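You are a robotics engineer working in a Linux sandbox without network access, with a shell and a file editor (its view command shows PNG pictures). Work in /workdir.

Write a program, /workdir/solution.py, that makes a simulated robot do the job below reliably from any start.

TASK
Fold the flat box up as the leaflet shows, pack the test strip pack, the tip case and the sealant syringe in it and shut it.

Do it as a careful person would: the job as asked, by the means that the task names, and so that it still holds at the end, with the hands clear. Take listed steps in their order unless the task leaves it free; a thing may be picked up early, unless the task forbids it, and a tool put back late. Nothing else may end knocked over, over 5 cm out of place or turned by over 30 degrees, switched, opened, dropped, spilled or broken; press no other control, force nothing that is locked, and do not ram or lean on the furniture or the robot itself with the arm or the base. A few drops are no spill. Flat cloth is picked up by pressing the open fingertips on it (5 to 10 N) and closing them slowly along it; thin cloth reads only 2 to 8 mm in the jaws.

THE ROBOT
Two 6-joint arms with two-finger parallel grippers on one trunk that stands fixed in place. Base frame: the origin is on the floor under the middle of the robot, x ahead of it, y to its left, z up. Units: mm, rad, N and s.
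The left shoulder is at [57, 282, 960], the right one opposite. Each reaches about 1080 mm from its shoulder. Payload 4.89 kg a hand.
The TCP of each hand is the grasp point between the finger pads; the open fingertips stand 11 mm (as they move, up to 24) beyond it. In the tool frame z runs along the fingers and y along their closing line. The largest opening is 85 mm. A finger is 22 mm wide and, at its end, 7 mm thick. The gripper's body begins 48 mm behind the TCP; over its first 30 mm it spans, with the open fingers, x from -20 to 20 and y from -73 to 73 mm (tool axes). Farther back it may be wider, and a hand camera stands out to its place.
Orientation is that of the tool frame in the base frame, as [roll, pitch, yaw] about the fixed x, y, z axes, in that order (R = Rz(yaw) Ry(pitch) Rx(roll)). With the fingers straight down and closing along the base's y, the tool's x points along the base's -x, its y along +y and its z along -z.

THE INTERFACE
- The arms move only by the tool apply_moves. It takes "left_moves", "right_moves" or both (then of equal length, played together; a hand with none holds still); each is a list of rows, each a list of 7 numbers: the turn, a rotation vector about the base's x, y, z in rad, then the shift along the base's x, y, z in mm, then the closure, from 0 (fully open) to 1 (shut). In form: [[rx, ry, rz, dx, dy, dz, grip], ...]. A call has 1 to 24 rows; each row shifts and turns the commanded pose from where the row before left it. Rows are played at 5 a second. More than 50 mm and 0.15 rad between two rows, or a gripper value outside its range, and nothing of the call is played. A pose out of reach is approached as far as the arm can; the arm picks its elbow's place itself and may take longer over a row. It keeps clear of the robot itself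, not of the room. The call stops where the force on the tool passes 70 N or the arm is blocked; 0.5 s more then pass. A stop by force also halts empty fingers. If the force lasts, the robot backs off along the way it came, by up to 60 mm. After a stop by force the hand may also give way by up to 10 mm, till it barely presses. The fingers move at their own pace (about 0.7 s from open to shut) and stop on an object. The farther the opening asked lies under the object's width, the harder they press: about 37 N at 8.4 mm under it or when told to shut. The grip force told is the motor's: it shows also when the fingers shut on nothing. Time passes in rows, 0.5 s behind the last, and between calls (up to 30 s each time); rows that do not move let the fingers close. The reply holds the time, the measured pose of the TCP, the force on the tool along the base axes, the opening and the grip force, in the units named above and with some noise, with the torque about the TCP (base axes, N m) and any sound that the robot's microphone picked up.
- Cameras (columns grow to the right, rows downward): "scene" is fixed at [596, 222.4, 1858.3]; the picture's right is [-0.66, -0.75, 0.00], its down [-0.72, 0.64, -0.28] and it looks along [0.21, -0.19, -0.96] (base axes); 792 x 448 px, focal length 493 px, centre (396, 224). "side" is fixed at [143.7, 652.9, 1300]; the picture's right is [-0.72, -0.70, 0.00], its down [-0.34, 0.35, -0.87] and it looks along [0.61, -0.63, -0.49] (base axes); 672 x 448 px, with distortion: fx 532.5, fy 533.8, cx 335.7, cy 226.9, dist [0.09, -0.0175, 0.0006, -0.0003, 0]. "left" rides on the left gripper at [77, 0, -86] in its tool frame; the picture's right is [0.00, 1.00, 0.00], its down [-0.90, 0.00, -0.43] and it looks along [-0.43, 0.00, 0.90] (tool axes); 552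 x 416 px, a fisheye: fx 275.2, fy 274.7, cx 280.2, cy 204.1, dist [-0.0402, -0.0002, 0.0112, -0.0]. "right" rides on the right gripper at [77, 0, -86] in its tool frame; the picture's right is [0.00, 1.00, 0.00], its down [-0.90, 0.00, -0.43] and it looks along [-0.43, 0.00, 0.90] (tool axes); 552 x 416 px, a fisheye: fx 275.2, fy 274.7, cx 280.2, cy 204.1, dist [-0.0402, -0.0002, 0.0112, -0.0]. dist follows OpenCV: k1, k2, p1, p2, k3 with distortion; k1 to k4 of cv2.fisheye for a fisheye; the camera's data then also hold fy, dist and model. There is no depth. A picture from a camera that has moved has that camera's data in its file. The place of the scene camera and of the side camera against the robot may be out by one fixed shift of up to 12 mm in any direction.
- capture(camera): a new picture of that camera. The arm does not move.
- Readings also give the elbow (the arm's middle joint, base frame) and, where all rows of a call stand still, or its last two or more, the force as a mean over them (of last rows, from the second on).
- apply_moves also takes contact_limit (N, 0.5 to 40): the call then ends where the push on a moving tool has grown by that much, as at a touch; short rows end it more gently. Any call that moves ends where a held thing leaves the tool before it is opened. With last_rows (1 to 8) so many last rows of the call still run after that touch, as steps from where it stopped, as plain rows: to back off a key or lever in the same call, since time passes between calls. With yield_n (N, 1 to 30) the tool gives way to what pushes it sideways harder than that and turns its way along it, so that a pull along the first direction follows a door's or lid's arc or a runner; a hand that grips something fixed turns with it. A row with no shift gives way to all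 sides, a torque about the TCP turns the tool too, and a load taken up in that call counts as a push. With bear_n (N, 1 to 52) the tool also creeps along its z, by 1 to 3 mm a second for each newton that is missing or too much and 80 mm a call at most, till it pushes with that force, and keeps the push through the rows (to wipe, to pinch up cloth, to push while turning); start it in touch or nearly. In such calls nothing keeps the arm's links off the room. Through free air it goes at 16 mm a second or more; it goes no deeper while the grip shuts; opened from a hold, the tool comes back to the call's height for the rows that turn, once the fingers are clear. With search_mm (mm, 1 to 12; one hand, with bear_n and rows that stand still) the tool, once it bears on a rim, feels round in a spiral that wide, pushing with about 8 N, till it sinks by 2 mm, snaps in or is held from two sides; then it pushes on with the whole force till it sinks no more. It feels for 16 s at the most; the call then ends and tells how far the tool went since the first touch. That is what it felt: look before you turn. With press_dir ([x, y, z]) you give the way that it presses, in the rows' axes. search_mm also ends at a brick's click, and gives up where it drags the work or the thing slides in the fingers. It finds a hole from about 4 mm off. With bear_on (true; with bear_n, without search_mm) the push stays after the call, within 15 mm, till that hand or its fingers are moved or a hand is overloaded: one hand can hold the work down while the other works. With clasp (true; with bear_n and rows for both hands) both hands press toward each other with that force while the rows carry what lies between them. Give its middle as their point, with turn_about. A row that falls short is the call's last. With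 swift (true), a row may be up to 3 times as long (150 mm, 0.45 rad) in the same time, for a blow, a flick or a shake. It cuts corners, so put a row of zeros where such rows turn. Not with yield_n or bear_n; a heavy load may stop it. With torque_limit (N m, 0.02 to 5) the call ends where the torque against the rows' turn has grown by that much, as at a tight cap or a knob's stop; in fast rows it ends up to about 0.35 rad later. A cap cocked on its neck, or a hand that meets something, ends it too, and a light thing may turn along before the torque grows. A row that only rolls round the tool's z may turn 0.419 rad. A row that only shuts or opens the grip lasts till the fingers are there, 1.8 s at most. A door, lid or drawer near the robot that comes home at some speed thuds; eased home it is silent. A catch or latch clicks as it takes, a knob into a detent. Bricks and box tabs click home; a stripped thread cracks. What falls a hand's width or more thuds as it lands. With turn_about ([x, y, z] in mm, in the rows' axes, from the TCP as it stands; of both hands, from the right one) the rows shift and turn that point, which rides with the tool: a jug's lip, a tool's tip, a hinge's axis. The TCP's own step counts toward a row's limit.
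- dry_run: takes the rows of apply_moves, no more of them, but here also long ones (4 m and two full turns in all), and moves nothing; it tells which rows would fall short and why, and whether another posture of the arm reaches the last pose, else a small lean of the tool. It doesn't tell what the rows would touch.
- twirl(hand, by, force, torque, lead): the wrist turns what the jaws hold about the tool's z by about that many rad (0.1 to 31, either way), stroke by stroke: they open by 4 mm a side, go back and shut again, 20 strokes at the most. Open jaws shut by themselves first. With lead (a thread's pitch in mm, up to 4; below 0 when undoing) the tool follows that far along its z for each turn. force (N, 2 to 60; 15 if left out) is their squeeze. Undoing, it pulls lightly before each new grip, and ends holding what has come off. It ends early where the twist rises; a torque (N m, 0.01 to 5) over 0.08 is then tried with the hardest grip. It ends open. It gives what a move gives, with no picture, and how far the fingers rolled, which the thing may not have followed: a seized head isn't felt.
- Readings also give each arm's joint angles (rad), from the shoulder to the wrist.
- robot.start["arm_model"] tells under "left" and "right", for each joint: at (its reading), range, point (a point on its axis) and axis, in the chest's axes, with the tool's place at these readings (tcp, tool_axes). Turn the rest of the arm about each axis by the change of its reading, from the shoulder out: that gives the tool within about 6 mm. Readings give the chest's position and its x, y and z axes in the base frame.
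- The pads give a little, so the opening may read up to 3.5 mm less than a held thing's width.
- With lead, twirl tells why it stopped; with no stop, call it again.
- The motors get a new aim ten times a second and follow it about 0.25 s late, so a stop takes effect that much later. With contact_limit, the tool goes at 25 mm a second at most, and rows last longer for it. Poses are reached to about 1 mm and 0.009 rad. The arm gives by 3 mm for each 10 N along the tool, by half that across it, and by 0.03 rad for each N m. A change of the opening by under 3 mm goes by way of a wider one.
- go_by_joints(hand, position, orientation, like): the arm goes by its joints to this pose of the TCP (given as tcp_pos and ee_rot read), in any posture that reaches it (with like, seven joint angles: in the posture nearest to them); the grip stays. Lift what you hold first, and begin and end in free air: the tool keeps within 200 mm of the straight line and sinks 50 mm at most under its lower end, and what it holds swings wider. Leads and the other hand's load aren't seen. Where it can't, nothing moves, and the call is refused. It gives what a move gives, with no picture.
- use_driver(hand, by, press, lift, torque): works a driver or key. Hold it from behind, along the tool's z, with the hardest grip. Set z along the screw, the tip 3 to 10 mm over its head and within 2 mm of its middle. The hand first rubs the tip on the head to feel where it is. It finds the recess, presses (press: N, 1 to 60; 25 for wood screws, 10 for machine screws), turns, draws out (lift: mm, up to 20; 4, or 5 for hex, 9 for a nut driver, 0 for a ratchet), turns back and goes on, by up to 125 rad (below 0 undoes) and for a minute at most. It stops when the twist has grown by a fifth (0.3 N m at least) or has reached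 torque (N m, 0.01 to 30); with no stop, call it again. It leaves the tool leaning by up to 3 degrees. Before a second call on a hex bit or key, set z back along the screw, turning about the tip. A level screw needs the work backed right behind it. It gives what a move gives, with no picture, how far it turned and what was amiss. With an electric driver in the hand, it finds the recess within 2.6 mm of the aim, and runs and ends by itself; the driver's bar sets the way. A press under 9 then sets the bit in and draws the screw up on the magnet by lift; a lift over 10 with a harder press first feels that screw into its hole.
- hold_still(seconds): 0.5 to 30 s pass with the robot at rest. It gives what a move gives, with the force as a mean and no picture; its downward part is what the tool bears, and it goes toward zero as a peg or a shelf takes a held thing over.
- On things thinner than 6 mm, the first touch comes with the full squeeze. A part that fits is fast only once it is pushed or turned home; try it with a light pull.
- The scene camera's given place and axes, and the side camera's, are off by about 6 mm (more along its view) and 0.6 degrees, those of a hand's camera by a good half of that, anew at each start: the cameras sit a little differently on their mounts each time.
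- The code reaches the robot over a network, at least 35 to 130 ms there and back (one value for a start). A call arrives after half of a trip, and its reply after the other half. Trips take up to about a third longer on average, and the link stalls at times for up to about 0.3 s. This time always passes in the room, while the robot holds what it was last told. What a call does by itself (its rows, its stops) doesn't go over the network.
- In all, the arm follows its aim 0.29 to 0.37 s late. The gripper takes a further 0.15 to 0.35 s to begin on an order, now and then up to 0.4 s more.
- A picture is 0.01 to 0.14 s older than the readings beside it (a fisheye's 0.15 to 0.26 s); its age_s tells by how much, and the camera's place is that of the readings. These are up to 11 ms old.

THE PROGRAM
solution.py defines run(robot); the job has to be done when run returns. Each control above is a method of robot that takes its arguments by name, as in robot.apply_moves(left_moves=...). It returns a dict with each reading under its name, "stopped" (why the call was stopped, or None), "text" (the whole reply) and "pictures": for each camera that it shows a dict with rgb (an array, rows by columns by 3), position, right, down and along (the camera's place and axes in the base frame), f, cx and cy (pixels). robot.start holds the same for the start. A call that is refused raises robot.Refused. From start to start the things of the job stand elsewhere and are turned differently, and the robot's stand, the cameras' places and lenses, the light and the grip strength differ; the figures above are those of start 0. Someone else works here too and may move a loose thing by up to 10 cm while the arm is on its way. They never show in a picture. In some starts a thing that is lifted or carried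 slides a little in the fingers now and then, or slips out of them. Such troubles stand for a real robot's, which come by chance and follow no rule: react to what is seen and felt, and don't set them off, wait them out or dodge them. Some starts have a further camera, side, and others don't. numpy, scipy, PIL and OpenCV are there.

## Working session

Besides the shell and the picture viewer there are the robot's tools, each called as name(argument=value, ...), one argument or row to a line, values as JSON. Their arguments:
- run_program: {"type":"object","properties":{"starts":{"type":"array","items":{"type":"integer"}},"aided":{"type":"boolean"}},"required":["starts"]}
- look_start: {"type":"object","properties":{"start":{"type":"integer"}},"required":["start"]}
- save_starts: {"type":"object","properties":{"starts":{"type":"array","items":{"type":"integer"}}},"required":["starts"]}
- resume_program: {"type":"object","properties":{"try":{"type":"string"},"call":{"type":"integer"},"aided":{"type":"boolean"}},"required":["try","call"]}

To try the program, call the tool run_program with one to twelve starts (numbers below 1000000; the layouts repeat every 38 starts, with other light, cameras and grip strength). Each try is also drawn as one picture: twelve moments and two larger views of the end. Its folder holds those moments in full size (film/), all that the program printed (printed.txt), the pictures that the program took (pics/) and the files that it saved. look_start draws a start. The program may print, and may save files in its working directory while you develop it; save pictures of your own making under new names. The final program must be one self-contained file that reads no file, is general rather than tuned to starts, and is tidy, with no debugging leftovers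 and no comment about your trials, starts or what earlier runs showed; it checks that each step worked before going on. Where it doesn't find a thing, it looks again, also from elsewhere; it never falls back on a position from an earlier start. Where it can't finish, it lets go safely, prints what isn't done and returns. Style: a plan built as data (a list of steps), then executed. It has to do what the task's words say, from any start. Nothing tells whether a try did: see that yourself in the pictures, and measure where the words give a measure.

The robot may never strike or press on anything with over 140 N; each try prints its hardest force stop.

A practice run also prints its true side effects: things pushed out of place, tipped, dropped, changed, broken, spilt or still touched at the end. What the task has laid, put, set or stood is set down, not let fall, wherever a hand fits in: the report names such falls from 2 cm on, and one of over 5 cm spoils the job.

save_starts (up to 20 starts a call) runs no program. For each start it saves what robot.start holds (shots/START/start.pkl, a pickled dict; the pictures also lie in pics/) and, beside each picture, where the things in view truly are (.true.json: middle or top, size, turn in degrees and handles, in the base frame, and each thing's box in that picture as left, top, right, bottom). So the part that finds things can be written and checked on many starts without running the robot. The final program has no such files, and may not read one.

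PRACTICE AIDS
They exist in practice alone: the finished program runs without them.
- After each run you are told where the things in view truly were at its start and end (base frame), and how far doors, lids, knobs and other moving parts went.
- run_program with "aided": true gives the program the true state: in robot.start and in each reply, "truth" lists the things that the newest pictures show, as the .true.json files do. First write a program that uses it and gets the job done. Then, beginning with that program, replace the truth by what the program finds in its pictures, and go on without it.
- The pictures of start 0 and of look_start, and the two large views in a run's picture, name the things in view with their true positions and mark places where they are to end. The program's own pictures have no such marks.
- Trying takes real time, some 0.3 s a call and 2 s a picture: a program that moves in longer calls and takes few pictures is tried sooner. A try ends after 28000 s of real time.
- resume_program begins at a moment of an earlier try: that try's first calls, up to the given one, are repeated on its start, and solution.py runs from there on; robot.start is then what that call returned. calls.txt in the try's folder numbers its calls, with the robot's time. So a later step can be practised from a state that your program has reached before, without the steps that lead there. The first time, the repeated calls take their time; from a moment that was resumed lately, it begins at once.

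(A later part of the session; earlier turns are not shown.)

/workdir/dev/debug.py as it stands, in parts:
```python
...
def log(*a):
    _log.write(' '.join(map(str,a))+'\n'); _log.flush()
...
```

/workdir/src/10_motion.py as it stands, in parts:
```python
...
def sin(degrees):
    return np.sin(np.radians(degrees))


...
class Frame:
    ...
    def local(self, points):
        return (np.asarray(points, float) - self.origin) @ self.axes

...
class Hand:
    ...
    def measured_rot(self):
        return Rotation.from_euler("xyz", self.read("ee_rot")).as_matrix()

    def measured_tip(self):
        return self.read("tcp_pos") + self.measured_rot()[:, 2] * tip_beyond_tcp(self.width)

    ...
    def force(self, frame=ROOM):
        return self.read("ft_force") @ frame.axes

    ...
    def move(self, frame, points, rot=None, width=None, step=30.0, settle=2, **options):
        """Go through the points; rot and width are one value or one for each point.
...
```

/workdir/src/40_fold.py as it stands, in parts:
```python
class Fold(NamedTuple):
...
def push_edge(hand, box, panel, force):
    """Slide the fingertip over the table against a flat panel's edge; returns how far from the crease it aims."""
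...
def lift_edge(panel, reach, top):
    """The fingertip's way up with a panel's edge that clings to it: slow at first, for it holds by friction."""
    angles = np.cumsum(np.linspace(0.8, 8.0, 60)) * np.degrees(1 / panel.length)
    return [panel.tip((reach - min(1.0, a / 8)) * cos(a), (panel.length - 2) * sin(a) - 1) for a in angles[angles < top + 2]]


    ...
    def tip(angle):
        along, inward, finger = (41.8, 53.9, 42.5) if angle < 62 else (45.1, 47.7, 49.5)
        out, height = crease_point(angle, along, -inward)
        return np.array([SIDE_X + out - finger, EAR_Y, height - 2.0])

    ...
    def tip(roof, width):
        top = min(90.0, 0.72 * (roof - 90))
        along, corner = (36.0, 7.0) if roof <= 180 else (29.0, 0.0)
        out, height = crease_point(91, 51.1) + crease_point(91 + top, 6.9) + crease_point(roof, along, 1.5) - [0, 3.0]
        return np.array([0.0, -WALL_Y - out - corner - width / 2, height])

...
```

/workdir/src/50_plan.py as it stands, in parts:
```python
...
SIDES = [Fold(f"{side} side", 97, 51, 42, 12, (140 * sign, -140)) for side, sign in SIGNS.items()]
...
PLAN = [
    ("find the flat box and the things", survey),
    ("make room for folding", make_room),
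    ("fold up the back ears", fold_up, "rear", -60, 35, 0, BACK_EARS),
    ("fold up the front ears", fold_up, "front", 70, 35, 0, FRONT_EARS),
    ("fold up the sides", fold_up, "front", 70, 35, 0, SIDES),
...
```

```bash
cd /workdir && cat src/20_vision.py
```

```text
CELL = 2.5
CORNER = np.array([330.0, -850.0])
GRID = np.stack(np.mgrid[0:360, 0:660], axis=-1) * CELL + CORNER
OWN_GRIPPER = np.array([(0, 416), (60, 292), (110, 292), (145, 240), (200, 232), (205, 290), (190, 335), (210, 355), (350, 355),
                        (370, 335), (355, 290), (360, 232), (415, 240), (450, 292), (500, 292), (560, 416)])


def sample(layer, pixels):
    """A picture's values at these (column, row) places; 0 outside it."""
    grid = np.asarray(pixels, np.float32).reshape(len(pixels), -1, 2)
    return cv2.remap(layer, grid, None, cv2.INTER_LINEAR).reshape(np.shape(pixels)[:-1])


def to_cells(points):
    return ((np.asarray(points)[..., :2] - CORNER) / CELL)[..., ::-1]


def paint(size, polygons):
    canvas = np.zeros(size, np.uint8)
    for polygon in polygons:
        cv2.fillPoly(canvas, [np.round(np.clip(polygon, -2000, 2000) * 8).astype(np.int32)], 1, shift=3)
    return canvas.astype(np.float32)


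class Camera:
    """What is learnt about a camera: how it sits on its mount (mm, degrees) and how it shows the table's grey."""

    def __init__(self):
        self.mount, self.grey = np.zeros(6), None


class View:
    """A picture, with its colours taken relative to the table's grey."""

    def __init__(self, picture, camera):
        self.picture, self.mount = picture, camera.mount
        self.fisheye = picture.get("model") == "fisheye"
        red, green, blue = np.log(cv2.GaussianBlur(picture["rgb"].astype(np.float32), (0, 0), 0.7) + 4).transpose(2, 0, 1)
        self.warm, self.green, self.light = red - blue, green - (red + blue) / 2, (red + green + blue) / 3
        self.free = np.ones_like(red)
        if self.fisheye:
            rows, columns = np.indices(red.shape)
            self.free = (1 - paint(red.shape, [OWN_GRIPPER])) * (np.hypot(columns - picture["cx"], rows - picture["cy"]) < 290)
        layers = self.warm, self.green, self.light
        if camera.grey is None:
            pixels = self.from_above(0.0)[110:290:4, 90:570:4]
            plain = (sample(self.free, pixels) > 0.99) & (np.abs(sample(self.warm, pixels)) < 0.3)
            camera.grey = [np.median(sample(layer, pixels)[plain]) if plain.any() else 0.0 for layer in layers]
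        for layer, grey in zip(layers, camera.grey):
            layer -= grey

    def place(self):
        axes = np.array([self.picture[key] for key in ("right", "down", "along")], float)
        return self.picture["position"] + self.mount[:3] @ axes, cv2.Rodrigues(np.radians(self.mount[3:]))[0] @ axes

    def project(self, points):
        position, axes = self.place()
        x, y, z = np.moveaxis((points - position) @ axes.T, -1, 0)
        off = np.maximum(np.hypot(x, y), 1e-9)
        radius = np.arctan2(off, z) if self.fisheye else np.minimum(off / np.maximum(z, 1.0), 1.5)
        terms = list(self.picture.get("dist", ()))[:4 if self.fisheye else 2]
        scale = radius * np.polyval([*reversed(terms), 1.0], radius ** 2) / off
        f, cx, cy = (self.picture[key] for key in ("f", "cx", "cy"))
        return np.stack([x * scale * f + cx, y * scale * self.picture.get("fy", f) + cy], axis=-1)

    def from_above(self, height):
        """For each cell of the plan of the table, where the picture shows it at this height."""
        return self.project(np.dstack([GRID, np.full(GRID.shape[:2], TABLE + height)]))

    def card(self):
        """1 where the picture shows card, -1 where it shows something else and 0 where it does not tell."""
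        return np.clip((self.warm - 0.33) / 0.12, -1, 1) * self.free

    def white(self, level):
        return (self.light > level) & (np.abs(self.warm) < 0.3)

    def with_glare(self, colour):
        """The patches of a colour, as they are and together with the glare that adjoins them."""
        labels = cv2.connectedComponents((colour | self.white(0.3)).astype(np.uint8))[1]
        return [colour, np.isin(labels, labels[cv2.erode(colour.astype(np.uint8), None) > 0])]


def find_table_edge(views, box):
    """How far ahead the table begins: where, short of the box, the floor's colour gives way to the table's."""
    votes = 0.0
    for view in views:
        pixels = view.from_above(0.0)[:max(40, int(to_cells(box.origin)[1]) - 30), 120:540]
        other = np.clip(np.abs(sample(view.warm, pixels)) / 0.2, 0, 1) + np.clip(np.abs(sample(view.light, pixels)), 0, 0.5)
        seen = sample(view.free, pixels) > 0.99
        votes = votes + np.sqrt(np.maximum(((other[:-4] - other[4:]) * (seen[:-4] & seen[4:])).sum(axis=1), 0))
    return CORNER[0] + CELL * (np.argmax(np.convolve(votes, np.ones(3), "same")) + 1.5)


def search_box(views, guess, angles, yaws):
    """The pose, anywhere on the table, at which the box's shadow best covers the card in the views."""
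    maps = [sample(view.card(), view.from_above(0.0)[::2, ::2]) for view in views]
    shape, best = folded(angles), (-np.inf, guess)
    for yaw in yaws:
        frame, score = Frame(guess.x, guess.y, yaw, guess.mirror), 0.0
        for view, card in zip(views, maps):
            eye = view.place()[0]
            rays = [frame.world(rim) - eye for rim, _ in shape.values()]
            shadows = [eye + ray * (eye[2] - TABLE) / np.maximum(-ray[:, 2:], 20.0) for ray in rays]
            shadow = paint((181, 181), [(to_cells(part) - to_cells(frame.origin)) / 2 + 90 for part in shadows])
            score = score + cv2.filter2D(card, -1, shadow, borderType=cv2.BORDER_CONSTANT)
        if score.max() > best[0]:
            best = score.max(), Frame(*GRID[::2, ::2].reshape(-1, 2)[score.argmax()], yaw, guess.mirror)
    return best[1]


def search_angle(views, frame, angles, crease):
    """The angle of one crease at which the box best covers the card in the views."""
    cards = [view.card() for view in views]

    def cover(angle):
        rims = [frame.world(rim) for rim, _ in folded({**angles, crease: angle}).values()]
        covered = sum((card * paint(card.shape, map(view.project, rims))).sum() for view, card in zip(views, cards))
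        return covered - 3 * abs(angle - angles[crease])

    return float(max(max(np.arange(3, 121, 8), key=cover) + np.arange(-3, 5), key=cover))


def rim_points(frame, angles):
    """Points all along the panels' rims, and for each the step from the board's middle to its face."""
    shape = folded(angles).values()
    return (frame.world(np.vstack([(rim + np.roll(rim, -1, axis=0)) / 2 for rim, _ in shape])),
            np.vstack([np.tile(1.5 * normal, (len(rim), 1)) for rim, normal in shape]) @ frame.axes.T)


class Outline:
    """The points of the box's rims that border on the background in a view, and the card's edge near each."""

    def __init__(self, view, frame, angles, reach):
        self.view = view
        rims = [view.project(frame.world(rim)) for rim, _ in folded(angles).values()]
        covered = paint(view.warm.shape, rims)
        along = np.vstack([np.roll(rim, -1, axis=0) - rim for rim in rims])
        pixels = np.vstack(rims) + along / 2
        normals = along[:, ::-1] * [1, -1] / np.maximum(np.linalg.norm(along, axis=1, keepdims=True), 1e-6)
        normals *= np.where(sample(covered, pixels + 2 * normals) > 0.5, -1, 1)[:, None]
        steps = np.arange(-reach - 2, reach + 2.1, 0.5)
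        lines = pixels[:, None] + steps[:, None] * normals[:, None]
        outer = sample(covered, lines)[:, (steps >= 1.5) & (steps <= 5)].max(axis=1) < 0.5
        self.expected = outer & (sample(view.free, lines).min(axis=1) > 0.99)
        warm = np.clip(sample(view.warm, lines), 0.0, 0.6)
        drop = np.maximum(warm[:, :-8] - warm[:, 8:], 0) * (warm[:, :-8] > 0.36)
        peak = np.argmax(drop * (1 - 0.4 * np.abs(steps[4:-4]) / reach), axis=1)
        weights = np.maximum(-np.diff(warm), 0) ** 2 * (np.abs(np.arange(len(steps) - 1) - peak[:, None] - 3.5) < 6)
        edge = (weights @ (steps[:-1] + 0.25)) / np.maximum(weights.sum(axis=1), 1e-9)
        self.found = self.expected & (drop.max(axis=1) > 0.13)
        self.normals, self.edges = normals[self.found], (pixels + edge[:, None] * normals)[self.found]

    def misfit(self, points, to_face):
        """How many pixels each rim point lies outside the edge that was found for it."""
        points, to_face = points[self.found], to_face[self.found]
        return ((self.view.project(np.stack([points + to_face, points - to_face])) - self.edges) * self.normals).sum(axis=2).max(axis=0)


def fit_box(views, frame, angles, creases=(), mounts=(), reaches=(14, 7, 4, 3)):
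    """Fit the box's pose, the angles of some creases and some cameras' mounts to the card's edges.

    Returns the pose, the angles and the share of the outline that agrees with the pictures.
    """
    first = np.array([frame.x, frame.y, frame.yaw, *(angles[name] for name in creases), *np.ravel(mounts)])
    usual = np.concatenate([first[:3 + len(creases)], np.zeros(6 * len(mounts))])
    spread = np.array([15, 15, 5] + [10] * len(creases) + [1, 1, 1, 0.1, 0.1, 0.1] * len(mounts))

    def unpack(values):
        for mount, part in zip(mounts, values[3 + len(creases):].reshape(-1, 6)):
            mount[:] = part
        return Frame(*values[:3], frame.mirror), {**angles, **dict(zip(creases, values[3:]))}

    def misfits(values):
        rims = rim_points(*unpack(values))
        return np.concatenate([outline.misfit(*rims) for outline in outlines])

    values = first
    for reach in reaches:
        outlines = [Outline(view, *unpack(values), reach) for view in views]
        errors = misfits(values)
        slopes = np.array([(misfits(values + nudge) - errors) / 0.01 for nudge in 0.01 * np.eye(len(values))])
        change = np.zeros(len(values))
        for _ in range(6):
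            weighted = slopes / (1 + ((errors + change @ slopes) / (reach / 4)) ** 2)
            change = np.linalg.solve(weighted @ slopes.T + np.diag(spread ** -2.0), (usual - values) / spread ** 2 - weighted @ errors)
        values = values + change
    agreeing = (np.abs(misfits(values)) < 2.0).sum()
    return *unpack(values), agreeing / max(30, sum(outline.expected.sum() for outline in outlines))


class Thing:
    """One of the things to pack: its size, and the size of the patch of colour that it is known by."""

    def __init__(self, name, length, width, patch, colours):
        self.name, self.length, self.width, self.patch, self.colours = name, length, width, patch, colours

    def spot(self, view, edge):
        """(doubt, pose) for the patch in the view that is most like this thing, or None."""
        pixels = view.from_above(11.0)
        usable = (sample(view.free, pixels) > 0.99) & (GRID[..., 0] > edge - 40)
        sightings = []
        for colour in self.colours(view):
            mask = (sample(colour.astype(np.float32), pixels) > 0.5) & usable
            mask = cv2.morphologyEx(mask.astype(np.uint8), cv2.MORPH_CLOSE, np.ones((3, 3), np.uint8))
            for contour in cv2.findContours(mask, cv2.RETR_EXTERNAL, cv2.CHAIN_APPROX_NONE)[0]:
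                points = (contour[:, 0, ::-1] * CELL + CORNER).astype(np.float32)
                middle, size, yaw = cv2.minAreaRect(points)
                ratios = (np.sort(size)[::-1] + CELL / 2) / self.patch
                if 0.75 < ratios[0] < 1.6 and 0.4 < ratios[1] < 2.0:
                    pose = self.settle(view, Frame(*middle, yaw + (0 if size[0] > size[1] else 90)))
                    unfilled = 1 - cv2.contourArea(cv2.convexHull(points)) / np.prod(size)
                    away = np.linalg.norm(view.place()[0][:2] - middle) / 1000
                    sightings += [(np.abs(np.log(ratios)).sum() + unfilled + away, pose)] if pose else []
        return min(sightings, key=lambda sighting: sighting[0], default=None)

    def settle(self, view, patch):
        return patch

    def footprint(self, pose):
        return pose.world([(x * self.length / 2, y * 22.0, 0) for x in np.linspace(-1, 1, 9) for y in (-1, 1)])


class Syringe(Thing):
    def settle(self, view, patch):
        """A label is the syringe's if the barrel is dark at both its ends and the orange cap lies beyond one."""
        def level(layer, first, last, share):
            points = [(x, y, 11) for x in np.linspace(first, last, 7) for y in (-6, -3, 0, 3, 6)]
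            return np.percentile(sample(layer, view.project(patch.world(points))), share)

        contrast = level(view.light, -25, 25, 80) - max(level(view.light, s * 36, s * 44, 30) for s in (-1, 1))
        orange, end = max((level(view.warm, s * 52, s * 62, 85), s) for s in (-1, 1))
        if contrast > 0.6 and orange > 0.75:
            return Frame(*patch.world((end * 4, 0, 0))[:2], patch.yaw)
        return None


STRIPS = Thing("test strip pack", 110, 45, (110, 45), lambda view: [view.warm < -0.35, *view.with_glare(view.warm < -0.2)])
CASE = Thing("tip case", 70, 44, (70, 44), lambda view: [view.green > 0.27, *view.with_glare(view.green > 0.14)])
SYRINGE = Syringe("sealant syringe", 112, 20, (62, 20), lambda view: [view.white(level) for level in (0.1, 0.3, 0.5)])
THINGS = (STRIPS, CASE, SYRINGE)
```

```bash
cd /workdir && ls dev && cat dev/mk dev/br dev/sm dev/st dev/rg dev/fit && cat dev/dbg.py 2>/dev/null
```

```text
base.py
br
cam.py
debug.py
ed.py
exp.py
fit
last.py
layouts.pkl
layouts.py
lg
lib.py
mk
mock.py
old_fold.txt
rg
sm
st
stats.py
t_close.txt
t_raise.txt
x.py
#!/bin/bash
# mk [RUN STEP] [LAST] : debug build; with RUN STEP resumes with that run's saved state
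cd /workdir; cat src/*.py dev/debug.py > solution.py
if [ -n "$2" ]; then python3 - $1 $2 >> solution.py <<'P'
import sys,glob
d=glob.glob(f'/workdir/runs/{sys.argv[1]}*')[0]; s=dict(eval(l) for l in open(d+'/states.txt'))[int(sys.argv[2])]
print(f'FIRST,STATE={sys.argv[2]},{s!r}'); print(d,'call',s['n'],file=sys.stderr)
P
shift; shift; fi
[ -n "$1" ] && echo "LAST=$1" >> solution.py
[ -n "$X" ] && echo "$X" >> solution.py
python3 -m py_compile solution.py
#!/bin/bash
# br RUN: brief report of each try of a batch (step@call, measured angles, troubles)
for d in /workdir/runs/$1*; do echo "== $(basename $d) $(date +%H:%M)"; grep -E '^STEP|^FIT.*\{' $d/log.txt | sed -E 's/^FIT#[0-9]+ [-0-9. ]+q[0-9.]+//; s/true.*//; s/^STEP ([0-9]+).*call ([0-9]+).*/|S\1@\2/; s/[a-z:{'"'"']//g; s/\}/;/; s/ +//g' | tr -s ' \n' ' '; echo; grep -E '^PRINT [^N]|CRASH|q0\.[0-6]' $d/log.txt | cut -c1-200; done
#!/bin/bash
# sm RUN [pattern]: summary of a run's log
for d in /workdir/runs/$1*; do echo "== $d $(date +%H:%M)"; grep -E "${2:-^STEP|^FIT|^PRINT|CRASH|!!}" $d/log.txt | grep -v "w8[0-9].*left the tool" | cut -c1-${W:-170}; done
#!/bin/bash
# st RUN STEP [pattern]: log lines of one step
for d in /workdir/runs/$1*; do echo "== $(basename $d)"; awk -v s=$2 '/^STEP/{n=$2} n==s' $d/log.txt | grep -E "${3:-=|FIT|!!|PRINT}" | cut -c1-${W:-120}; done
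#!/bin/bash
# rg RUN FROM TO : log lines of these calls
for d in /workdir/runs/$1*; do awk -v a=$2 -v b=$3 '/^#/{n=substr($1,2)+0} n>=a && n<=b' $d/log.txt | cut -c1-${W:-140}; done
#!/usr/bin/env python3
# fit RUN N [crease=angle ...]: redo a saved fit and draw it to view/a.png
import sys
exec(open('/workdir/dev/lib.py').read())
V,f,a,c=fitfile(*sys.argv[1:3])
for s in sys.argv[3:]: k,v=s.split('='); a[k]=float(v)
print('in',round(f.x),round(f.y),round(f.yaw,1),{k:round(v) for k,v in a.items()},c)
f,a,q=fit_box(V,f,a,c); print(f.x,f.y,f.yaw,{k:a[k] for k in c},q)
mont([draw(v,f,a) for v in V],len(V) if len(V)<4 else 3)
```

```bash
cd /workdir && ls && ls runs 2>/dev/null | tail -12; cat dev/ed.py
```

```text
__pycache__
dev
pics
runs
shots
solution.py
src
start0
view
043_start39
043_start41
043_start46
043_start49
043_start73
043_start75
044_start42
044_start46
044_start49
044_start51
044_start73
044_start75
import glob
def rep(a,b,n=1):
    fs=[f for f in sorted(glob.glob('/workdir/src/*.py')) if a in open(f).read()]
    assert fs,('missing',a[:70])
    assert n==0 or sum(open(f).read().count(a) for f in fs)==n,('count',a[:70])
    for f in fs:
        s=open(f).read(); open(f,'w').write(s.replace(a,b))
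def cut(a,z,b):
    "replace from a up to (not including) z"
    fs=[f for f in sorted(glob.glob('/workdir/src/*.py')) if a in open(f).read()]
    assert len(fs)==1,(fs,a)
    s=open(fs[0]).read(); assert s.count(a)==1,a; i=s.index(a); j=s.index(z,i) if z else len(s)
    open(fs[0],'w').write(s[:i]+b+s[j:])
```

```bash
cd /workdir && cat dev/debug.py dev/lib.py; ls runs/044_start49 | head -50; W=190 dev/st 044_start49 4 . | tail -60
```

```text
import pickle,base64,traceback
np.set_printoptions(precision=1,suppress=True,linewidth=200)
_log=open('log.txt','w')
def log(*a):
    _log.write(' '.join(map(str,a))+'\n'); _log.flush()
SH={'left front ear':'LFE','right front ear':'RFE','left back ear':'LBE','right back ear':'RBE','left side':'LS','right side':'RS','front wall':'FW','wall top':'WT','inner wall':'IW','back wall':'BW','lid':'LID','left lid wing':'LW','right lid wing':'RW','lid flap':'FL'}
_st={}; _job=[None]; _n=[0]
def _truth(r):
    o=''
    for t in r.get('truth',[]):
        n=t['name'][9:]
        if n in SH: k,v=SH[n],round(t['now'])
        elif 'tilt' in t: k,v=t['name'].split()[-1],tuple(int(x) for x in (*t['centre'],t['yaw'],t['tilt']))
        else: continue
        if np.abs(np.subtract(_st.get(k,0),v)).max()>(1 if n in SH else 0): o+=f' {k}={v}'.replace(', ',','); _st[k]=v
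    return o
class Spy:
    def __init__(s,r): s.r=r; s.start=r.start; s.Refused=r.Refused; log('start',_truth(r.start))
    def __getattr__(s,k): return getattr(s.r,k)
    def capture(s,**k):
        r=s.r.capture(**k); _n[0]+=1
        log(f'#{_n[0]} cap',k['camera'],_truth(r))
        return r
    def apply_moves(s,**k):
        r=s.r.apply_moves(**k); _n[0]+=1; j=_job[0]
        j.rig.reply=r; fr=j.box or ROOM
        for h in j.rig.hands:
            if h.name+'_moves' in k:
                ex=[l for l in r['text'].split('\n') if not l.startswith(('left','right','chest','clock','stops so far'))]
                f=lambda v:','.join(f'{x:.0f}' for x in v)
                log(f"#{_n[0]} {r['clock']:.0f}s",h.name[0],f(fr.local(h.measured_tip())),'F',f(h.force(fr)),f"w{float(h.read('grip_width')):.0f}"+_truth(r),('!! '+' '.join(ex)[:150]) if ex else '')
        return r
_fit=fit_box
def fit_box(views,frame,angles,creases=(),mounts=(),**k):
    pickle.dump(([(v.picture,v.mount.copy(),[c.grey for c in _job[0].cameras.values() if c.mount is v.mount][0]) for v in views],(frame.x,frame.y,frame.yaw,frame.mirror),angles,creases),open(f'fit{_n[0]}.pkl','wb')) if SAVE else 0
    b,a,s=_fit(views,frame,angles,creases,mounts,**k)
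    log(f'FIT#{_n[0]} {b.x:.1f} {b.y:.1f} {b.yaw:.1f} q{s:.2f}',{c:round(a[c]) for c in creases} or '',*mounts,'true',_st.get('box'))
    return b,a,s
def state(b):
    f=lambda p:p and (float(p.x),float(p.y),float(p.yaw),p.mirror)
    return dict(edge=b.edge and float(b.edge),box=f(b.box),site=f(b.site),angles={k:float(v) for k,v in b.angles.items()},places={t.name:f(p) for t,p in b.places.items()},
      cams={n:(c.mount.tolist(),c.grey and [float(g) for g in c.grey]) for n,c in b.cameras.items()},n=_n[0],w=[h.width for h in b.rig.hands])
def restore(b,s):
    f=lambda p:p and Frame(*p)
    b.edge,b.box,b.site,b.angles=s['edge'],f(s['box']),f(s['site']),s['angles']; _n[0]=s['n']
    b.places={t:f(s['places'][t.name]) for t in THINGS if t.name in s['places']}
    for n,(m,g) in s['cams'].items(): b.cameras[n].mount[:]=m; b.cameras[n].grey=g
    for h,w in zip(b.rig.hands,s['w']): h.width=w; h.resync()
    if b.box: b.front,b.rear=(b.rig.right,b.rig.left)[::b.box.mirror]
_print=print
def print(*a): log('PRINT',*a); _print(*a)
_attempt=attempt
def attempt(bench,title,*a):
    i=[p[0] for p in PLAN].index(title); _job[0]=bench
    if i<FIRST or i>LAST: return True
    if i==FIRST and STATE: restore(bench,STATE)
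    log('STEP',i,title,'call',_n[0],'edge',bench.edge); open('states.txt','a').write(repr((i,state(bench)))+'\n')
    return _attempt(bench,title,*a)
_run=run
def run(robot):
    try: _run(Spy(robot))
    except Exception: log('CRASH = '+' | '.join(traceback.format_exc().split('\n')[-8:])); print('CRASH')
FIRST,LAST,STATE,SAVE=0,99,None,True
import glob,pickle,json,time
exec(''.join(open(f).read() for f in sorted(glob.glob('/workdir/src/[012]*.py'))))
np.set_printoptions(precision=1,suppress=True,linewidth=200)
def load(png):
    p=json.load(open(png[:-4]+'.json')); p['rgb']=cv2.imread(png)[...,::-1].copy(); p['position']=np.array(p['position']); return p
def draw(v,f,a,sc=1):
    im=cv2.resize(v.picture['rgb'][...,::-1].copy(),None,fx=sc,fy=sc)
    o=Outline(v,f,a,3); P,_=rim_points(f,a); uv=v.project(P); e=np.full(len(P),9.); e[o.found]=o.misfit(P,_)
    for q,x,m in zip(uv,o.expected,e):
        if x: cv2.circle(im,tuple(int(round((t+.5)*sc-.5)) for t in q),1,(0,255,0) if abs(m)<2 else (0,0,255),-1)
    return im
def mont(ims,c=3,fn='/workdir/view/a.png'):
    h=max(i.shape[0] for i in ims); w=max(i.shape[1] for i in ims)
    ims=[cv2.copyMakeBorder(i,0,h-i.shape[0],0,w-i.shape[1],0) for i in ims]
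    while len(ims)%c: ims.append(ims[0]*0)
    cv2.imwrite(fn,np.vstack([np.hstack(ims[i:i+c]) for i in range(0,len(ims),c)]))
def fitfile(run,n):
    vs,f,a,c=pickle.load(open(glob.glob(f'/workdir/runs/{run}*/fit{n}.pkl')[0],'rb')); V=[]
    for p,m,g in vs:
        k=Camera(); k.mount[:]=m; k.grey=g; V.append(View(p,k))
    return V,Frame(*f),a,c
def runviews(run,step):
    d=glob.glob(f'/workdir/runs/{run}*')[0]; s=dict(eval(l) for l in open(d+'/states.txt'))[step]; C={}
    for n,(m,g) in s['cams'].items(): C[n]=Camera(); C[n].mount[:]=m; C[n].grey=g
    return [View(load(f),C[f.split('_')[-1][:-4]]) for f in sorted(glob.glob(d+'/pics/*.png')) if 'side' not in f.split('/')[-1]],s
calls.txt
film
film.png
fit117.pkl
fit125.pkl
fit161.pkl
fit171.pkl
fit207.pkl
fit21.pkl
fit218.pkl
fit266.pkl
fit276.pkl
fit303.pkl
fit314.pkl
fit340.pkl
fit351.pkl
fit411.pkl
fit425.pkl
fit5.pkl
fit54.pkl
fit557.pkl
fit573.pkl
fit701.pkl
fit74.pkl
fit96.pkl
log.txt
pics
printed.txt
solution.py
states.txt
#209 488s r 40,-407,239 F -0,0,0 w85 
#210 491s l -3,71,101 F -0,-1,0 w85 
#211 496s l -0,71,10 F 0,0,0 w85 
#212 497s l 1,69,9 F 0,-0,1 w85 
#213 499s l -1,70,3 F -1,-0,3 w85 
#214 501s l -0,69,2 F -9,4,35 w86 
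#215 503s l -1,70,2 F -2,-1,35 w86 
#216 504s l -0,70,2 F 1,0,35 w86 
#217 508s r 44,-156,198 F -1,0,-0 w85 
#218 cap right 
FIT#218 671.5 -20.5 -0.4 q0.92  true (669, -21, 741, 0, 0)
#219 513s r -157,-19,100 F -0,-0,0 w0 
#220 518s r -157,-18,8 F 0,0,-0 w0 
#221 519s r -160,-20,9 F 0,-0,0 w0 
#222 520s r -160,-20,9 F 1,-1,-0 w0 
#223 523s r -153,-20,-2 F -8,1,1 w0 
#224 525s r -153,-20,-2 F -12,-2,0 w0 box=(670,-21,741,0,0) 
#225 530s r -139,-21,30 F -8,-3,1 w0 box=(671,-21,741,0,0) LS=40 
#226 532s r -139,-21,30 F -8,-4,1 w0 
#227 534s r -160,-21,4 F 0,0,-1 w0 LS=18 
#228 539s r -106,-20,38 F -16,-2,2 w0 box=(672,-21,741,1,0) LS=92 
#229 542s r -106,-20,38 F -16,-1,1 w0 
#230 543s r -156,-19,29 F -0,0,0 w0 LS=52 
#231 545s r -156,-18,99 F 0,1,-0 w0 
#232 547s r -137,-139,101 F 0,0,0 w0 
#233 550s r 161,-20,99 F -1,-1,0 w0 
#234 555s r 160,-19,9 F -1,-1,0 w0 
#235 556s r 161,-19,9 F 0,0,-0 w0 
#236 557s r 161,-20,9 F -1,0,-1 w0 
#237 560s r 154,-21,-0 F 8,0,2 w0 box=(671,-21,741,1,0) 
#238 562s r 153,-22,0 F 9,-2,0 w0 box=(670,-21,741,0,0) 
#239 564s r 152,-23,0 F 11,-4,1 w0 box=(669,-21,741,0,0) 
#240 565s r 152,-23,0 F 11,-3,0 w0 
#241 571s r 137,-20,30 F 0,1,1 w0 box=(668,-21,741,0,0) RS=4 
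#242 572s r 137,-20,30 F 1,-0,0 w0 
#243 574s r 159,-21,5 F 1,1,-0 w0 
#244 577s r 155,-22,2 F 13,-0,1 w0 box=(667,-21,741,0,0) RS=6 
#245 582s r 139,-21,31 F 1,0,0 w0 
#246 584s r 139,-21,31 F -0,-1,-0 w0 
#247 586s r 160,-22,6 F -1,1,-0 w0 
#248 588s r 155,-22,2 F 16,1,1 w0 box=(667,-22,741,-1,0) RS=8 
#249 594s r 139,-21,31 F 0,1,0 w0 box=(666,-22,741,-1,0) 
#250 595s r 139,-21,31 F -0,0,-1 w0 
#251 597s r 161,-21,5 F -0,0,0 w0 
#252 603s r 102,-21,40 F 0,0,-0 w0 
#253 605s r 102,-21,40 F -0,0,1 w0 box=(667,-22,741,-1,0) 
#254 607s r 157,-22,28 F -0,-1,-1 w0 
#255 608s r 160,-22,99 F 1,-0,0 w0 
#256 610s r 143,-139,101 F -0,1,-1 w0 
#257 612s l -6,71,3 F -0,0,1 w85 box=(665,-21,741,-1,0) !! stopped in row 6 (left hand): the held thing left the tool; the commanded pose is now the measured one
#258 613s l -6,71,3 F -0,0,0 w85 
#259 616s l -1,70,32 F -0,-0,-0 w85 
#260 618s l -1,70,239 F -1,0,-1 w85 
#261 621s l 26,449,240 F -0,-0,1 w85 
#262 623s r 142,-139,198 F 0,-1,-1 w0 
#263 625s r 5,44,201 F 1,1,-0 w85 
#264 cap right 
#265 630s r 42,1,200 F 0,1,-0 w85 
#266 cap right 
FIT#266 665.8 -20.3 -0.9 q0.84 {'near side': 52, 'far side': 46} true (665, -21, 741, -1, 0)
```

```bash
cd /workdir && for r in 041 043 044; do dev/br $r; done 2>&1 | cut -c1-420
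```

```text
== 041_start1 18:45
|S0@0 |S1@21 
FIT#5 690.0 -25.5 2.3 q0.61  true (693, -27, 741, -179, 0)
PRINT make room for folding: the arms stopped in row 4 (left hand): the held thing left the tool; the commanded pose is now the measured one
== 041_start14 18:45
|S0@0 |S1@21 |S2@65 92,91; |S3@108 91,89; |S4@152 53,54; |S5@205 47; |S6@235 90,90,89; |S7@328 92,91,57; |S8@391 35; |S9@430 35; |S10@449 35; |S11@471 35; |S12@491 35; 
FIT#246 621.3 55.0 -0.7 q0.61  true (619, 50, 741, 179, 0)
PRINT The box is folded, packed and shut.
== 041_start20 18:45
|S0@0 |S1@21 |S2@41 92,91; |S3@84 89,89; |S4@129 54,53; |S5@180 45; |S6@208 90,90,89; |S7@295 92,92,59; |S8@357 35; |S9@394 35; |S10@419 35; |S11@440 35; |S12@458 35; 
PRINT The box is folded, packed and shut.
== 041_start35 18:45
|S0@0 |S1@23 |S2@63 92,91; |S3@108 90,90; |S4@152 54,54; |S5@205 16; 49; |S6@261 
FIT#245 714.2 -81.8 -2.5 q0.66  true (715, -81, 741, -3, 0)
FIT#271 711.0 -90.3 -2.3 q0.50  true (712, -80, 741, -2, 0)
FIT#271 690.5 -79.6 37.3 q0.12  true (712, -80, 741, -2, 0)
FIT#271 698.6 -76.0 39.8 q0.14  true (712, -80, 741, -2, 0)
PRINT roll the front wall over into its slots: the box does not look as it should
== 041_start37 18:45
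|S0@0 |S1@22 
PRINT make room for folding: the arms stopped in row 8 (left hand): the held thing left the tool; the commanded pose is now the measured one
== 041_start5 18:45
|S0@0 |S1@21 |S2@61 90,91; |S3@102 89,89; |S4@144 52,54; |S5@189 3; 46; |S6@246 90,90,88; |S7@333 92,92,57; |S8@390 35; |S9@427 35; |S10@449 35; |S11@469 35; |S12@486 35; 
FIT#257 665.2 -153.6 -0.2 q0.60  true (663, -149, 741, 0, 0)
PRINT The box is folded, packed and shut.
== 043_start39 18:45
|S0@0 |S1@21 |S2@85 90,91; |S3@128 91,90; |S4@172 54,53; |S5@227 27,38; |S6@259 90,90,89; |S7@326 93,94,57; |S8@383 35; |S9@420 
PRINT pack the test strip pack: the test strip pack is not where it was seen
PRINT pack the test strip pack: the test strip pack is not where it was seen
PRINT pack the test strip pack: the test strip pack is not where it was seen
== 043_start41 18:45
|S0@0 |S1@21 |S2@65 91,90; |S3@112 90,89; |S4@153 51,55; |S5@197 36,29; |S6@224 90,91,87; |S7@298 92,94,58; |S8@362 35; |S9@401 
PRINT pack the test strip pack: the test strip pack is not where it was seen
PRINT pack the test strip pack: the test strip pack is not where it was seen
PRINT pack the test strip pack: the test strip pack is not where it was seen
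== 043_start46 18:45
|S0@0 |S1@21 
PRINT make room for folding: the test strip pack is not where it was seen
PRINT make room for folding: the test strip pack is not where it was seen
PRINT make room for folding: the test strip pack is not where it was seen
== 043_start49 18:45
|S0@0 |S1@27 |S2@75 90,93; |S3@125 88,90; |S4@167 52,55; |S5@225 4,0; 3,4; 3,4; 3,5; 3,5; 3,5; 3,6; 30,37; |S6@457 91,91,88; |S7@529 94,94,61; |S8@586 34; |S9@625 34; |S10@646 34; |S11@667 34; |S12@687 34; 
PRINT fold up the front wall: the front wall does not come off the table
PRINT The box is folded, packed and shut.
== 043_start73 18:45
|S0@0 |S1@21 |S2@71 92,92; |S3@119 90,88; |S4@163 52,54; |S5@212 4,6; 4,8; 3,10; 4,9; 4,10; 4,9; 3,12; 3,9; 2,12; 2,14; 2,14; 3,12; 
PRINT fold up the front wall: the front wall does not come off the table
PRINT fold up the front wall: the front wall does not come off the table
PRINT fold up the front wall: the front wall does not come off the table
== 043_start75 18:45
|S0@0 |S1@21 |S2@86 90,93; |S3@132 89,88; |S4@176 
PRINT fold up the sides: something is in the way of the right hand
PRINT fold up the sides: something is in the way of the right hand
PRINT fold up the sides: something is in the way of the right hand
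== 044_start42 18:45
|S0@0 |S1@21 |S2@45 89,91; |S3@87 90,89; |S4@127 53,54; |S5@182 2,-4; 2,-3; 2,-4; 2,-5; 2,-4; 2,-3; 46,16; |S6@436 90,91,88; |S7@506 92,95,59; |S8@563 36; |S9@601 36; |S10@620 35; |S11@639 35; |S12@658 36; 
PRINT fold up the front wall: the front wall does not come off the table
PRINT The box is folded, packed and shut.
== 044_start46 18:45
|S0@0 |S1@21 |S2@64 91,91; |S3@105 89,91; |S4@148 55,53; |S5@203 2,-5; 3,-6; 2,-5; 2,-5; 2,-4; 50,8; |S6@424 90,90,89; |S7@494 92,93,59; |S8@547 35; |S9@583 35; |S10@602 35; |S11@622 35; |S12@658 35; 
PRINT fold up the front wall: the front wall does not come off the table
PRINT pack the sealant syringe: the sealant syringe is not between the fingers
PRINT The box is folded, packed and shut.
== 044_start49 18:45
|S0@0 |S1@27 |S2@117 90,92; |S3@161 88,89; |S4@207 52,46; |S5@266 4,-7; 53,5; |S6@340 93,48,88; 89,49,88; 90,49,88; 
FIT#351 666.1 -22.4 -1.0 q0.66  true (663, -21, 741, 0, 0)
PRINT roll the front wall over into its slots: the tabs are not in their slots
PRINT roll the front wall over into its slots: the tabs are not in their slots
PRINT roll the front wall over into its slots: the tabs are not in their slots
== 044_start51 18:45
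|S0@0 |S1@21 |S2@67 93,92; |S3@111 89,90; |S4@152 52,54; |S5@204 45,18; |S6@238 90,91,90; |S7@309 91,90,59; |S8@368 35; |S9@404 35; |S10@425 35; |S11@449 35; |S12@470 35; 
PRINT The box is folded, packed and shut.
== 044_start73 18:45
|S0@0 |S1@21 |S2@70 91,93; |S3@115 90,89; |S4@157 52,54; |S5@209 4,-6; 4,-6; 4,-6; 3,-5; 3,-4; 47,15; |S6@431 91,91,89; |S7@524 94,90,59; |S8@590 35; |S9@628 35; |S10@650 35; |S11@671 35; |S12@690 35; 
PRINT fold up the front wall: the front wall does not come off the table
PRINT The box is folded, packed and shut.
== 044_start75 18:45
|S0@0 |S1@21 |S2@46 91,91; |S3@91 90,90; |S4@135 52,54; |S5@187 4,-7; 52,5; |S6@261 90,91,90; |S7@331 93,91,59; |S8@391 35; |S9@430 35; |S10@451 35; |S11@472 35; |S12@490 35; 
PRINT The box is folded, packed and shut.
```

```bash
cd /workdir && for r in 041 043 044; do W=100 dev/st $r 4 'RS=|15[0-9],-2.,.* F [0-9]'; done | awk '/^==/{print;next}{printf "%s F%s %s | ", $4,$6,$NF; if ($NF ~ /RS=5/) print ""}' | cut -c1-420
```

```text
== 041_start1
== 041_start14
-140,-21,30 F-11,-2,3 RS=41 | -158,-21,4 F-1,0,1 RS=17 | -105,-21,37 F-19,-4,4 RS=92 | -154,-20,28 F-0,0,0 RS=52 | 
154,-20,0 F10,-2,0 box=(626,49,741,178,0) | 153,-20,1 F11,-3,0 LS=2 | 156,-20,3 F15,-1,3 LS=16 | == 041_start20
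154,-21,1 F10,-1,-0 box=(574,-148,741,-2,0) | 153,-21,1 F11,-2,-0 box=(573,-148,741,-2,0) | 137,-20,32 F-0,-0,-0 RS=13 | 159,-20,5 F0,0,-1 w0 | 156,-21,4 F18,-3,4 RS=17 | 139,-20,33 F5,0,1 RS=50 | 
159,-20,6 F0,-0,-0 RS=24 | 105,-21,40 F14,-2,-4 RS=92 | 156,-19,30 F-0,1,-1 RS=52 | 
== 041_start35
153,-21,1 F11,-2,-0 box=(723,-82,741,-1,0) | 153,-21,2 F12,-3,0 RS=2 | 152,-20,2 F10,0,0 RS=5 | 
151,-20,3 F14,-0,1 w0 | 137,-21,32 F6,0,-1 RS=44 | 158,-21,6 F-1,-0,0 RS=20 | 104,-23,38 F14,-5,-5 RS=92 | 155,-21,30 F-0,1,-0 RS=52 | 
155,-22,102 F0,0,0 w0 | == 041_start37
== 041_start5
-159,-20,4 F0,-0,0 LS=19 | -157,-20,28 F0,0,0 LS=52 | 153,-21,0 F10,-1,2 box=(671,-151,741,1,0) | 153,-21,0 F11,-4,1 w0 | 140,-22,31 F10,-2,1 RS=37 | 159,-19,3 F-1,0,-1 RS=15 | 105,-21,38 F16,-3,-2 RS=92 | 158,-19,27 F0,-1,0 RS=52 | 
== 043_start39
-141,-21,31 F-9,-1,2 RS=37 | -160,-20,5 F1,0,0 RS=15 | -106,-23,39 F-17,-3,4 RS=92 | -156,-23,29 F1,-0,0 RS=52 | 
154,-21,-0 F9,-2,1 box=(575,62,741,178,0) | 153,-21,0 F11,-3,-1 box=(574,62,741,178,0) | 153,-21,0 F9,-4,-0 w0 | 152,-21,0 F13,-2,0 box=(573,62,741,179,0) | 156,-21,1 F16,-1,2 box=(571,62,741,179,0) | 155,-20,2 F15,1,3 LS=12 | 159,-20,5 F1,0,-0 LS=23 | 158,-21,100 F0,-0,0 w0 | == 043_start41
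152,-22,-0 F12,-1,1 box=(670,-101,741,0,0) | 142,-23,30 F11,-3,1 RS=37 | 158,-20,4 F-1,-0,0 RS=16 | 104,-23,38 F15,-3,-1 RS=92 | 156,-21,28 F-0,-0,-0 RS=52 | 
== 043_start46
== 043_start49
-155,-21,29 F0,-0,1 LS=52 | -158,-20,101 F1,1,-0 w0 | 153,-22,0 F11,-1,-0 box=(669,-21,741,0,0) | 153,-22,-0 F11,-1,2 w0 | 152,-22,0 F12,-2,1 box=(668,-21,741,0,0) | 136,-21,30 F1,0,-0 RS=6 | 154,-23,2 F17,-2,2 RS=8 | 135,-23,32 F1,0,0 RS=12 | 154,-23,4 F15,-0,4 RS=16 | 137,-22,32 F4,-1,-0 RS=50 | 
157,-22,5 F-0,-0,0 RS=24 | 104,-22,39 F12,-1,-4 RS=92 | 155,-22,29 F-0,0,-1 RS=52 | 
== 043_start73
-157,-23,10 F1,-0,0 w0 | -159,-20,103 F0,1,0 w0 | 159,-20,101 F1,0,0 w0 | 154,-20,-0 F10,-1,1 box=(720,-81,741,0,0) | 153,-21,0 F10,-3,1 w0 | 153,-21,0 F11,-2,0 box=(720,-81,741,-1,0) | 152,-21,0 F12,-4,0 box=(719,-81,741,-1,0) | 139,-21,33 F9,-1,2 RS=40 | 158,-21,6 F1,-0,1 RS=18 | 105,-23,39 F15,-1,-1 RS=92 | 156,-20,29 F-1,-0,-0 RS=52 | 
== 043_start75
-159,-20,6 F0,-1,1 LS=16 | -159,-20,29 F0,-0,0 LS=52 | 158,-22,108 F1,-0,-0 w0 | 159,-27,121 F0,-0,-1 w0 | == 044_start42
-141,-20,30 F-7,-3,0 RS=40 | -158,-19,3 F0,0,-0 RS=18 | -106,-20,37 F-16,-3,3 RS=92 | -156,-18,28 F0,-0,-0 RS=52 | 
153,-22,1 F9,-2,1 box=(573,133,741,179,0) | 153,-22,1 F10,-3,-0 box=(572,133,741,179,0) | 152,-22,1 F12,-3,-0 w0 | 158,-21,5 F0,0,0 w0 | 155,-22,3 F15,-2,3 LS=10 | 159,-20,5 F1,-1,0 w0 | 155,-22,3 F17,-1,3 LS=12 | 159,-20,5 F0,-0,0 w0 | 157,-21,30 F0,0,1 LS=52 | == 044_start46
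-158,-20,4 F0,-0,0 LS=18 | -156,-20,28 F1,1,0 LS=52 | 154,-21,1 F10,-2,0 box=(717,-92,741,1,0) | 153,-21,1 F11,-1,-0 w0 | 137,-20,31 F-1,1,1 RS=7 | 155,-21,3 F17,-2,4 RS=10 | 137,-18,32 F0,-0,0 RS=12 | 155,-19,4 F17,-0,4 RS=17 | 138,-19,32 F5,-0,-1 RS=49 | 159,-18,5 F-0,-1,-0 RS=23 | 104,-19,40 F12,-1,-4 RS=92 | 157,-19,30 F0,0,-0 RS=52 | 
== 044_start49
154,-21,-0 F8,0,2 box=(671,-21,741,1,0) | 153,-22,0 F9,-2,0 box=(670,-21,741,0,0) | 152,-23,0 F11,-4,1 box=(669,-21,741,0,0) | 152,-23,0 F11,-3,0 w0 | 137,-20,30 F0,1,1 RS=4 | 159,-21,5 F1,1,-0 w0 | 155,-22,2 F13,-0,1 RS=6 | 155,-22,2 F16,1,1 RS=8 | == 044_start51
-159,-20,5 F1,-1,0 LS=18 | -155,-21,28 F0,0,0 LS=52 | -155,-21,100 F0,-0,-0 w0 | 154,-22,-0 F10,-2,2 box=(622,-153,741,0,0) | 154,-23,0 F10,-3,-1 w0 | 153,-23,-0 F11,-2,1 box=(621,-153,741,0,0) | 138,-21,30 F1,-0,-0 RS=3 | 152,-21,-0 F7,-0,1 w0 | 152,-22,1 F12,-2,0 box=(620,-153,741,-1,0) | 151,-22,0 F11,-1,1 w0 | 151,-22,1 F13,-2,1 RS=5 | 
138,-23,31 F7,-4,1 RS=42 | 161,-22,3 F0,-1,0 RS=19 | 106,-22,38 F14,-1,-3 RS=92 | 159,-21,27 F-0,1,0 RS=52 | 
== 044_start73
154,-23,0 F9,-2,-0 box=(724,-82,741,-1,0) | 154,-23,0 F12,-5,0 box=(723,-82,741,-1,0) | 137,-21,32 F-0,1,-0 RS=10 | 156,-23,3 F17,-2,3 RS=14 | 139,-23,31 F4,1,-0 RS=50 | 
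158,-22,5 F1,1,-1 RS=24 | 104,-23,39 F16,-2,-3 RS=92 | 156,-21,30 F-1,0,0 RS=52 | 
== 044_start75
153,-22,1 F12,-2,-0 box=(569,-111,741,1,0) | 136,-20,31 F0,-0,0 RS=4 | 155,-22,4 F2,-1,0 w0 | 152,-21,2 F9,-0,1 w0 | 152,-22,3 F12,-1,1 RS=6 | 151,-22,2 F14,-2,2 w0 | 137,-22,32 F6,-5,0 RS=44 | 157,-20,5 F-1,-0,-0 RS=20 | 105,-23,39 F17,-4,-5 RS=92 | 153,-20,30 F-1,1,-1 RS=52 | 
```

```bash
cd /workdir && cat > dev/x1.txt <<'E'
TRIES=1
def ang(hand,n='right side'):
    return [round(t['now'],1) for t in hand.rig.reply['truth'] if t['name'].endswith(n)]+[round(t['centre'][0],1) for t in hand.rig.reply['truth'] if t['name'].endswith('box') and 'centre' in t]
def loosen(hand, box, panel, force):
    way=lift_edge(panel, push_edge(hand, box, panel, force), 40)
    for p in way:
        hand.move(box,p,step=10,settle=0)
        log('E',p,box.local(hand.measured_tip()),hand.force(box),np.degrees(hand.measured_rot()[:2,2]),ang(hand))
    hand.move(box, [panel.tip(panel.length + 4, height) for height in (panel.length * sin(40) - 6, 4)], step=10, settle=0)
    raise SystemError
PLAN[4]=PLAN[4][:-1]+(SIDES[1:],)
E
X="$(cat dev/x1.txt)" dev/mk 044_start49 4 4
```

```text
/workdir/runs/044_start49 call 207
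```

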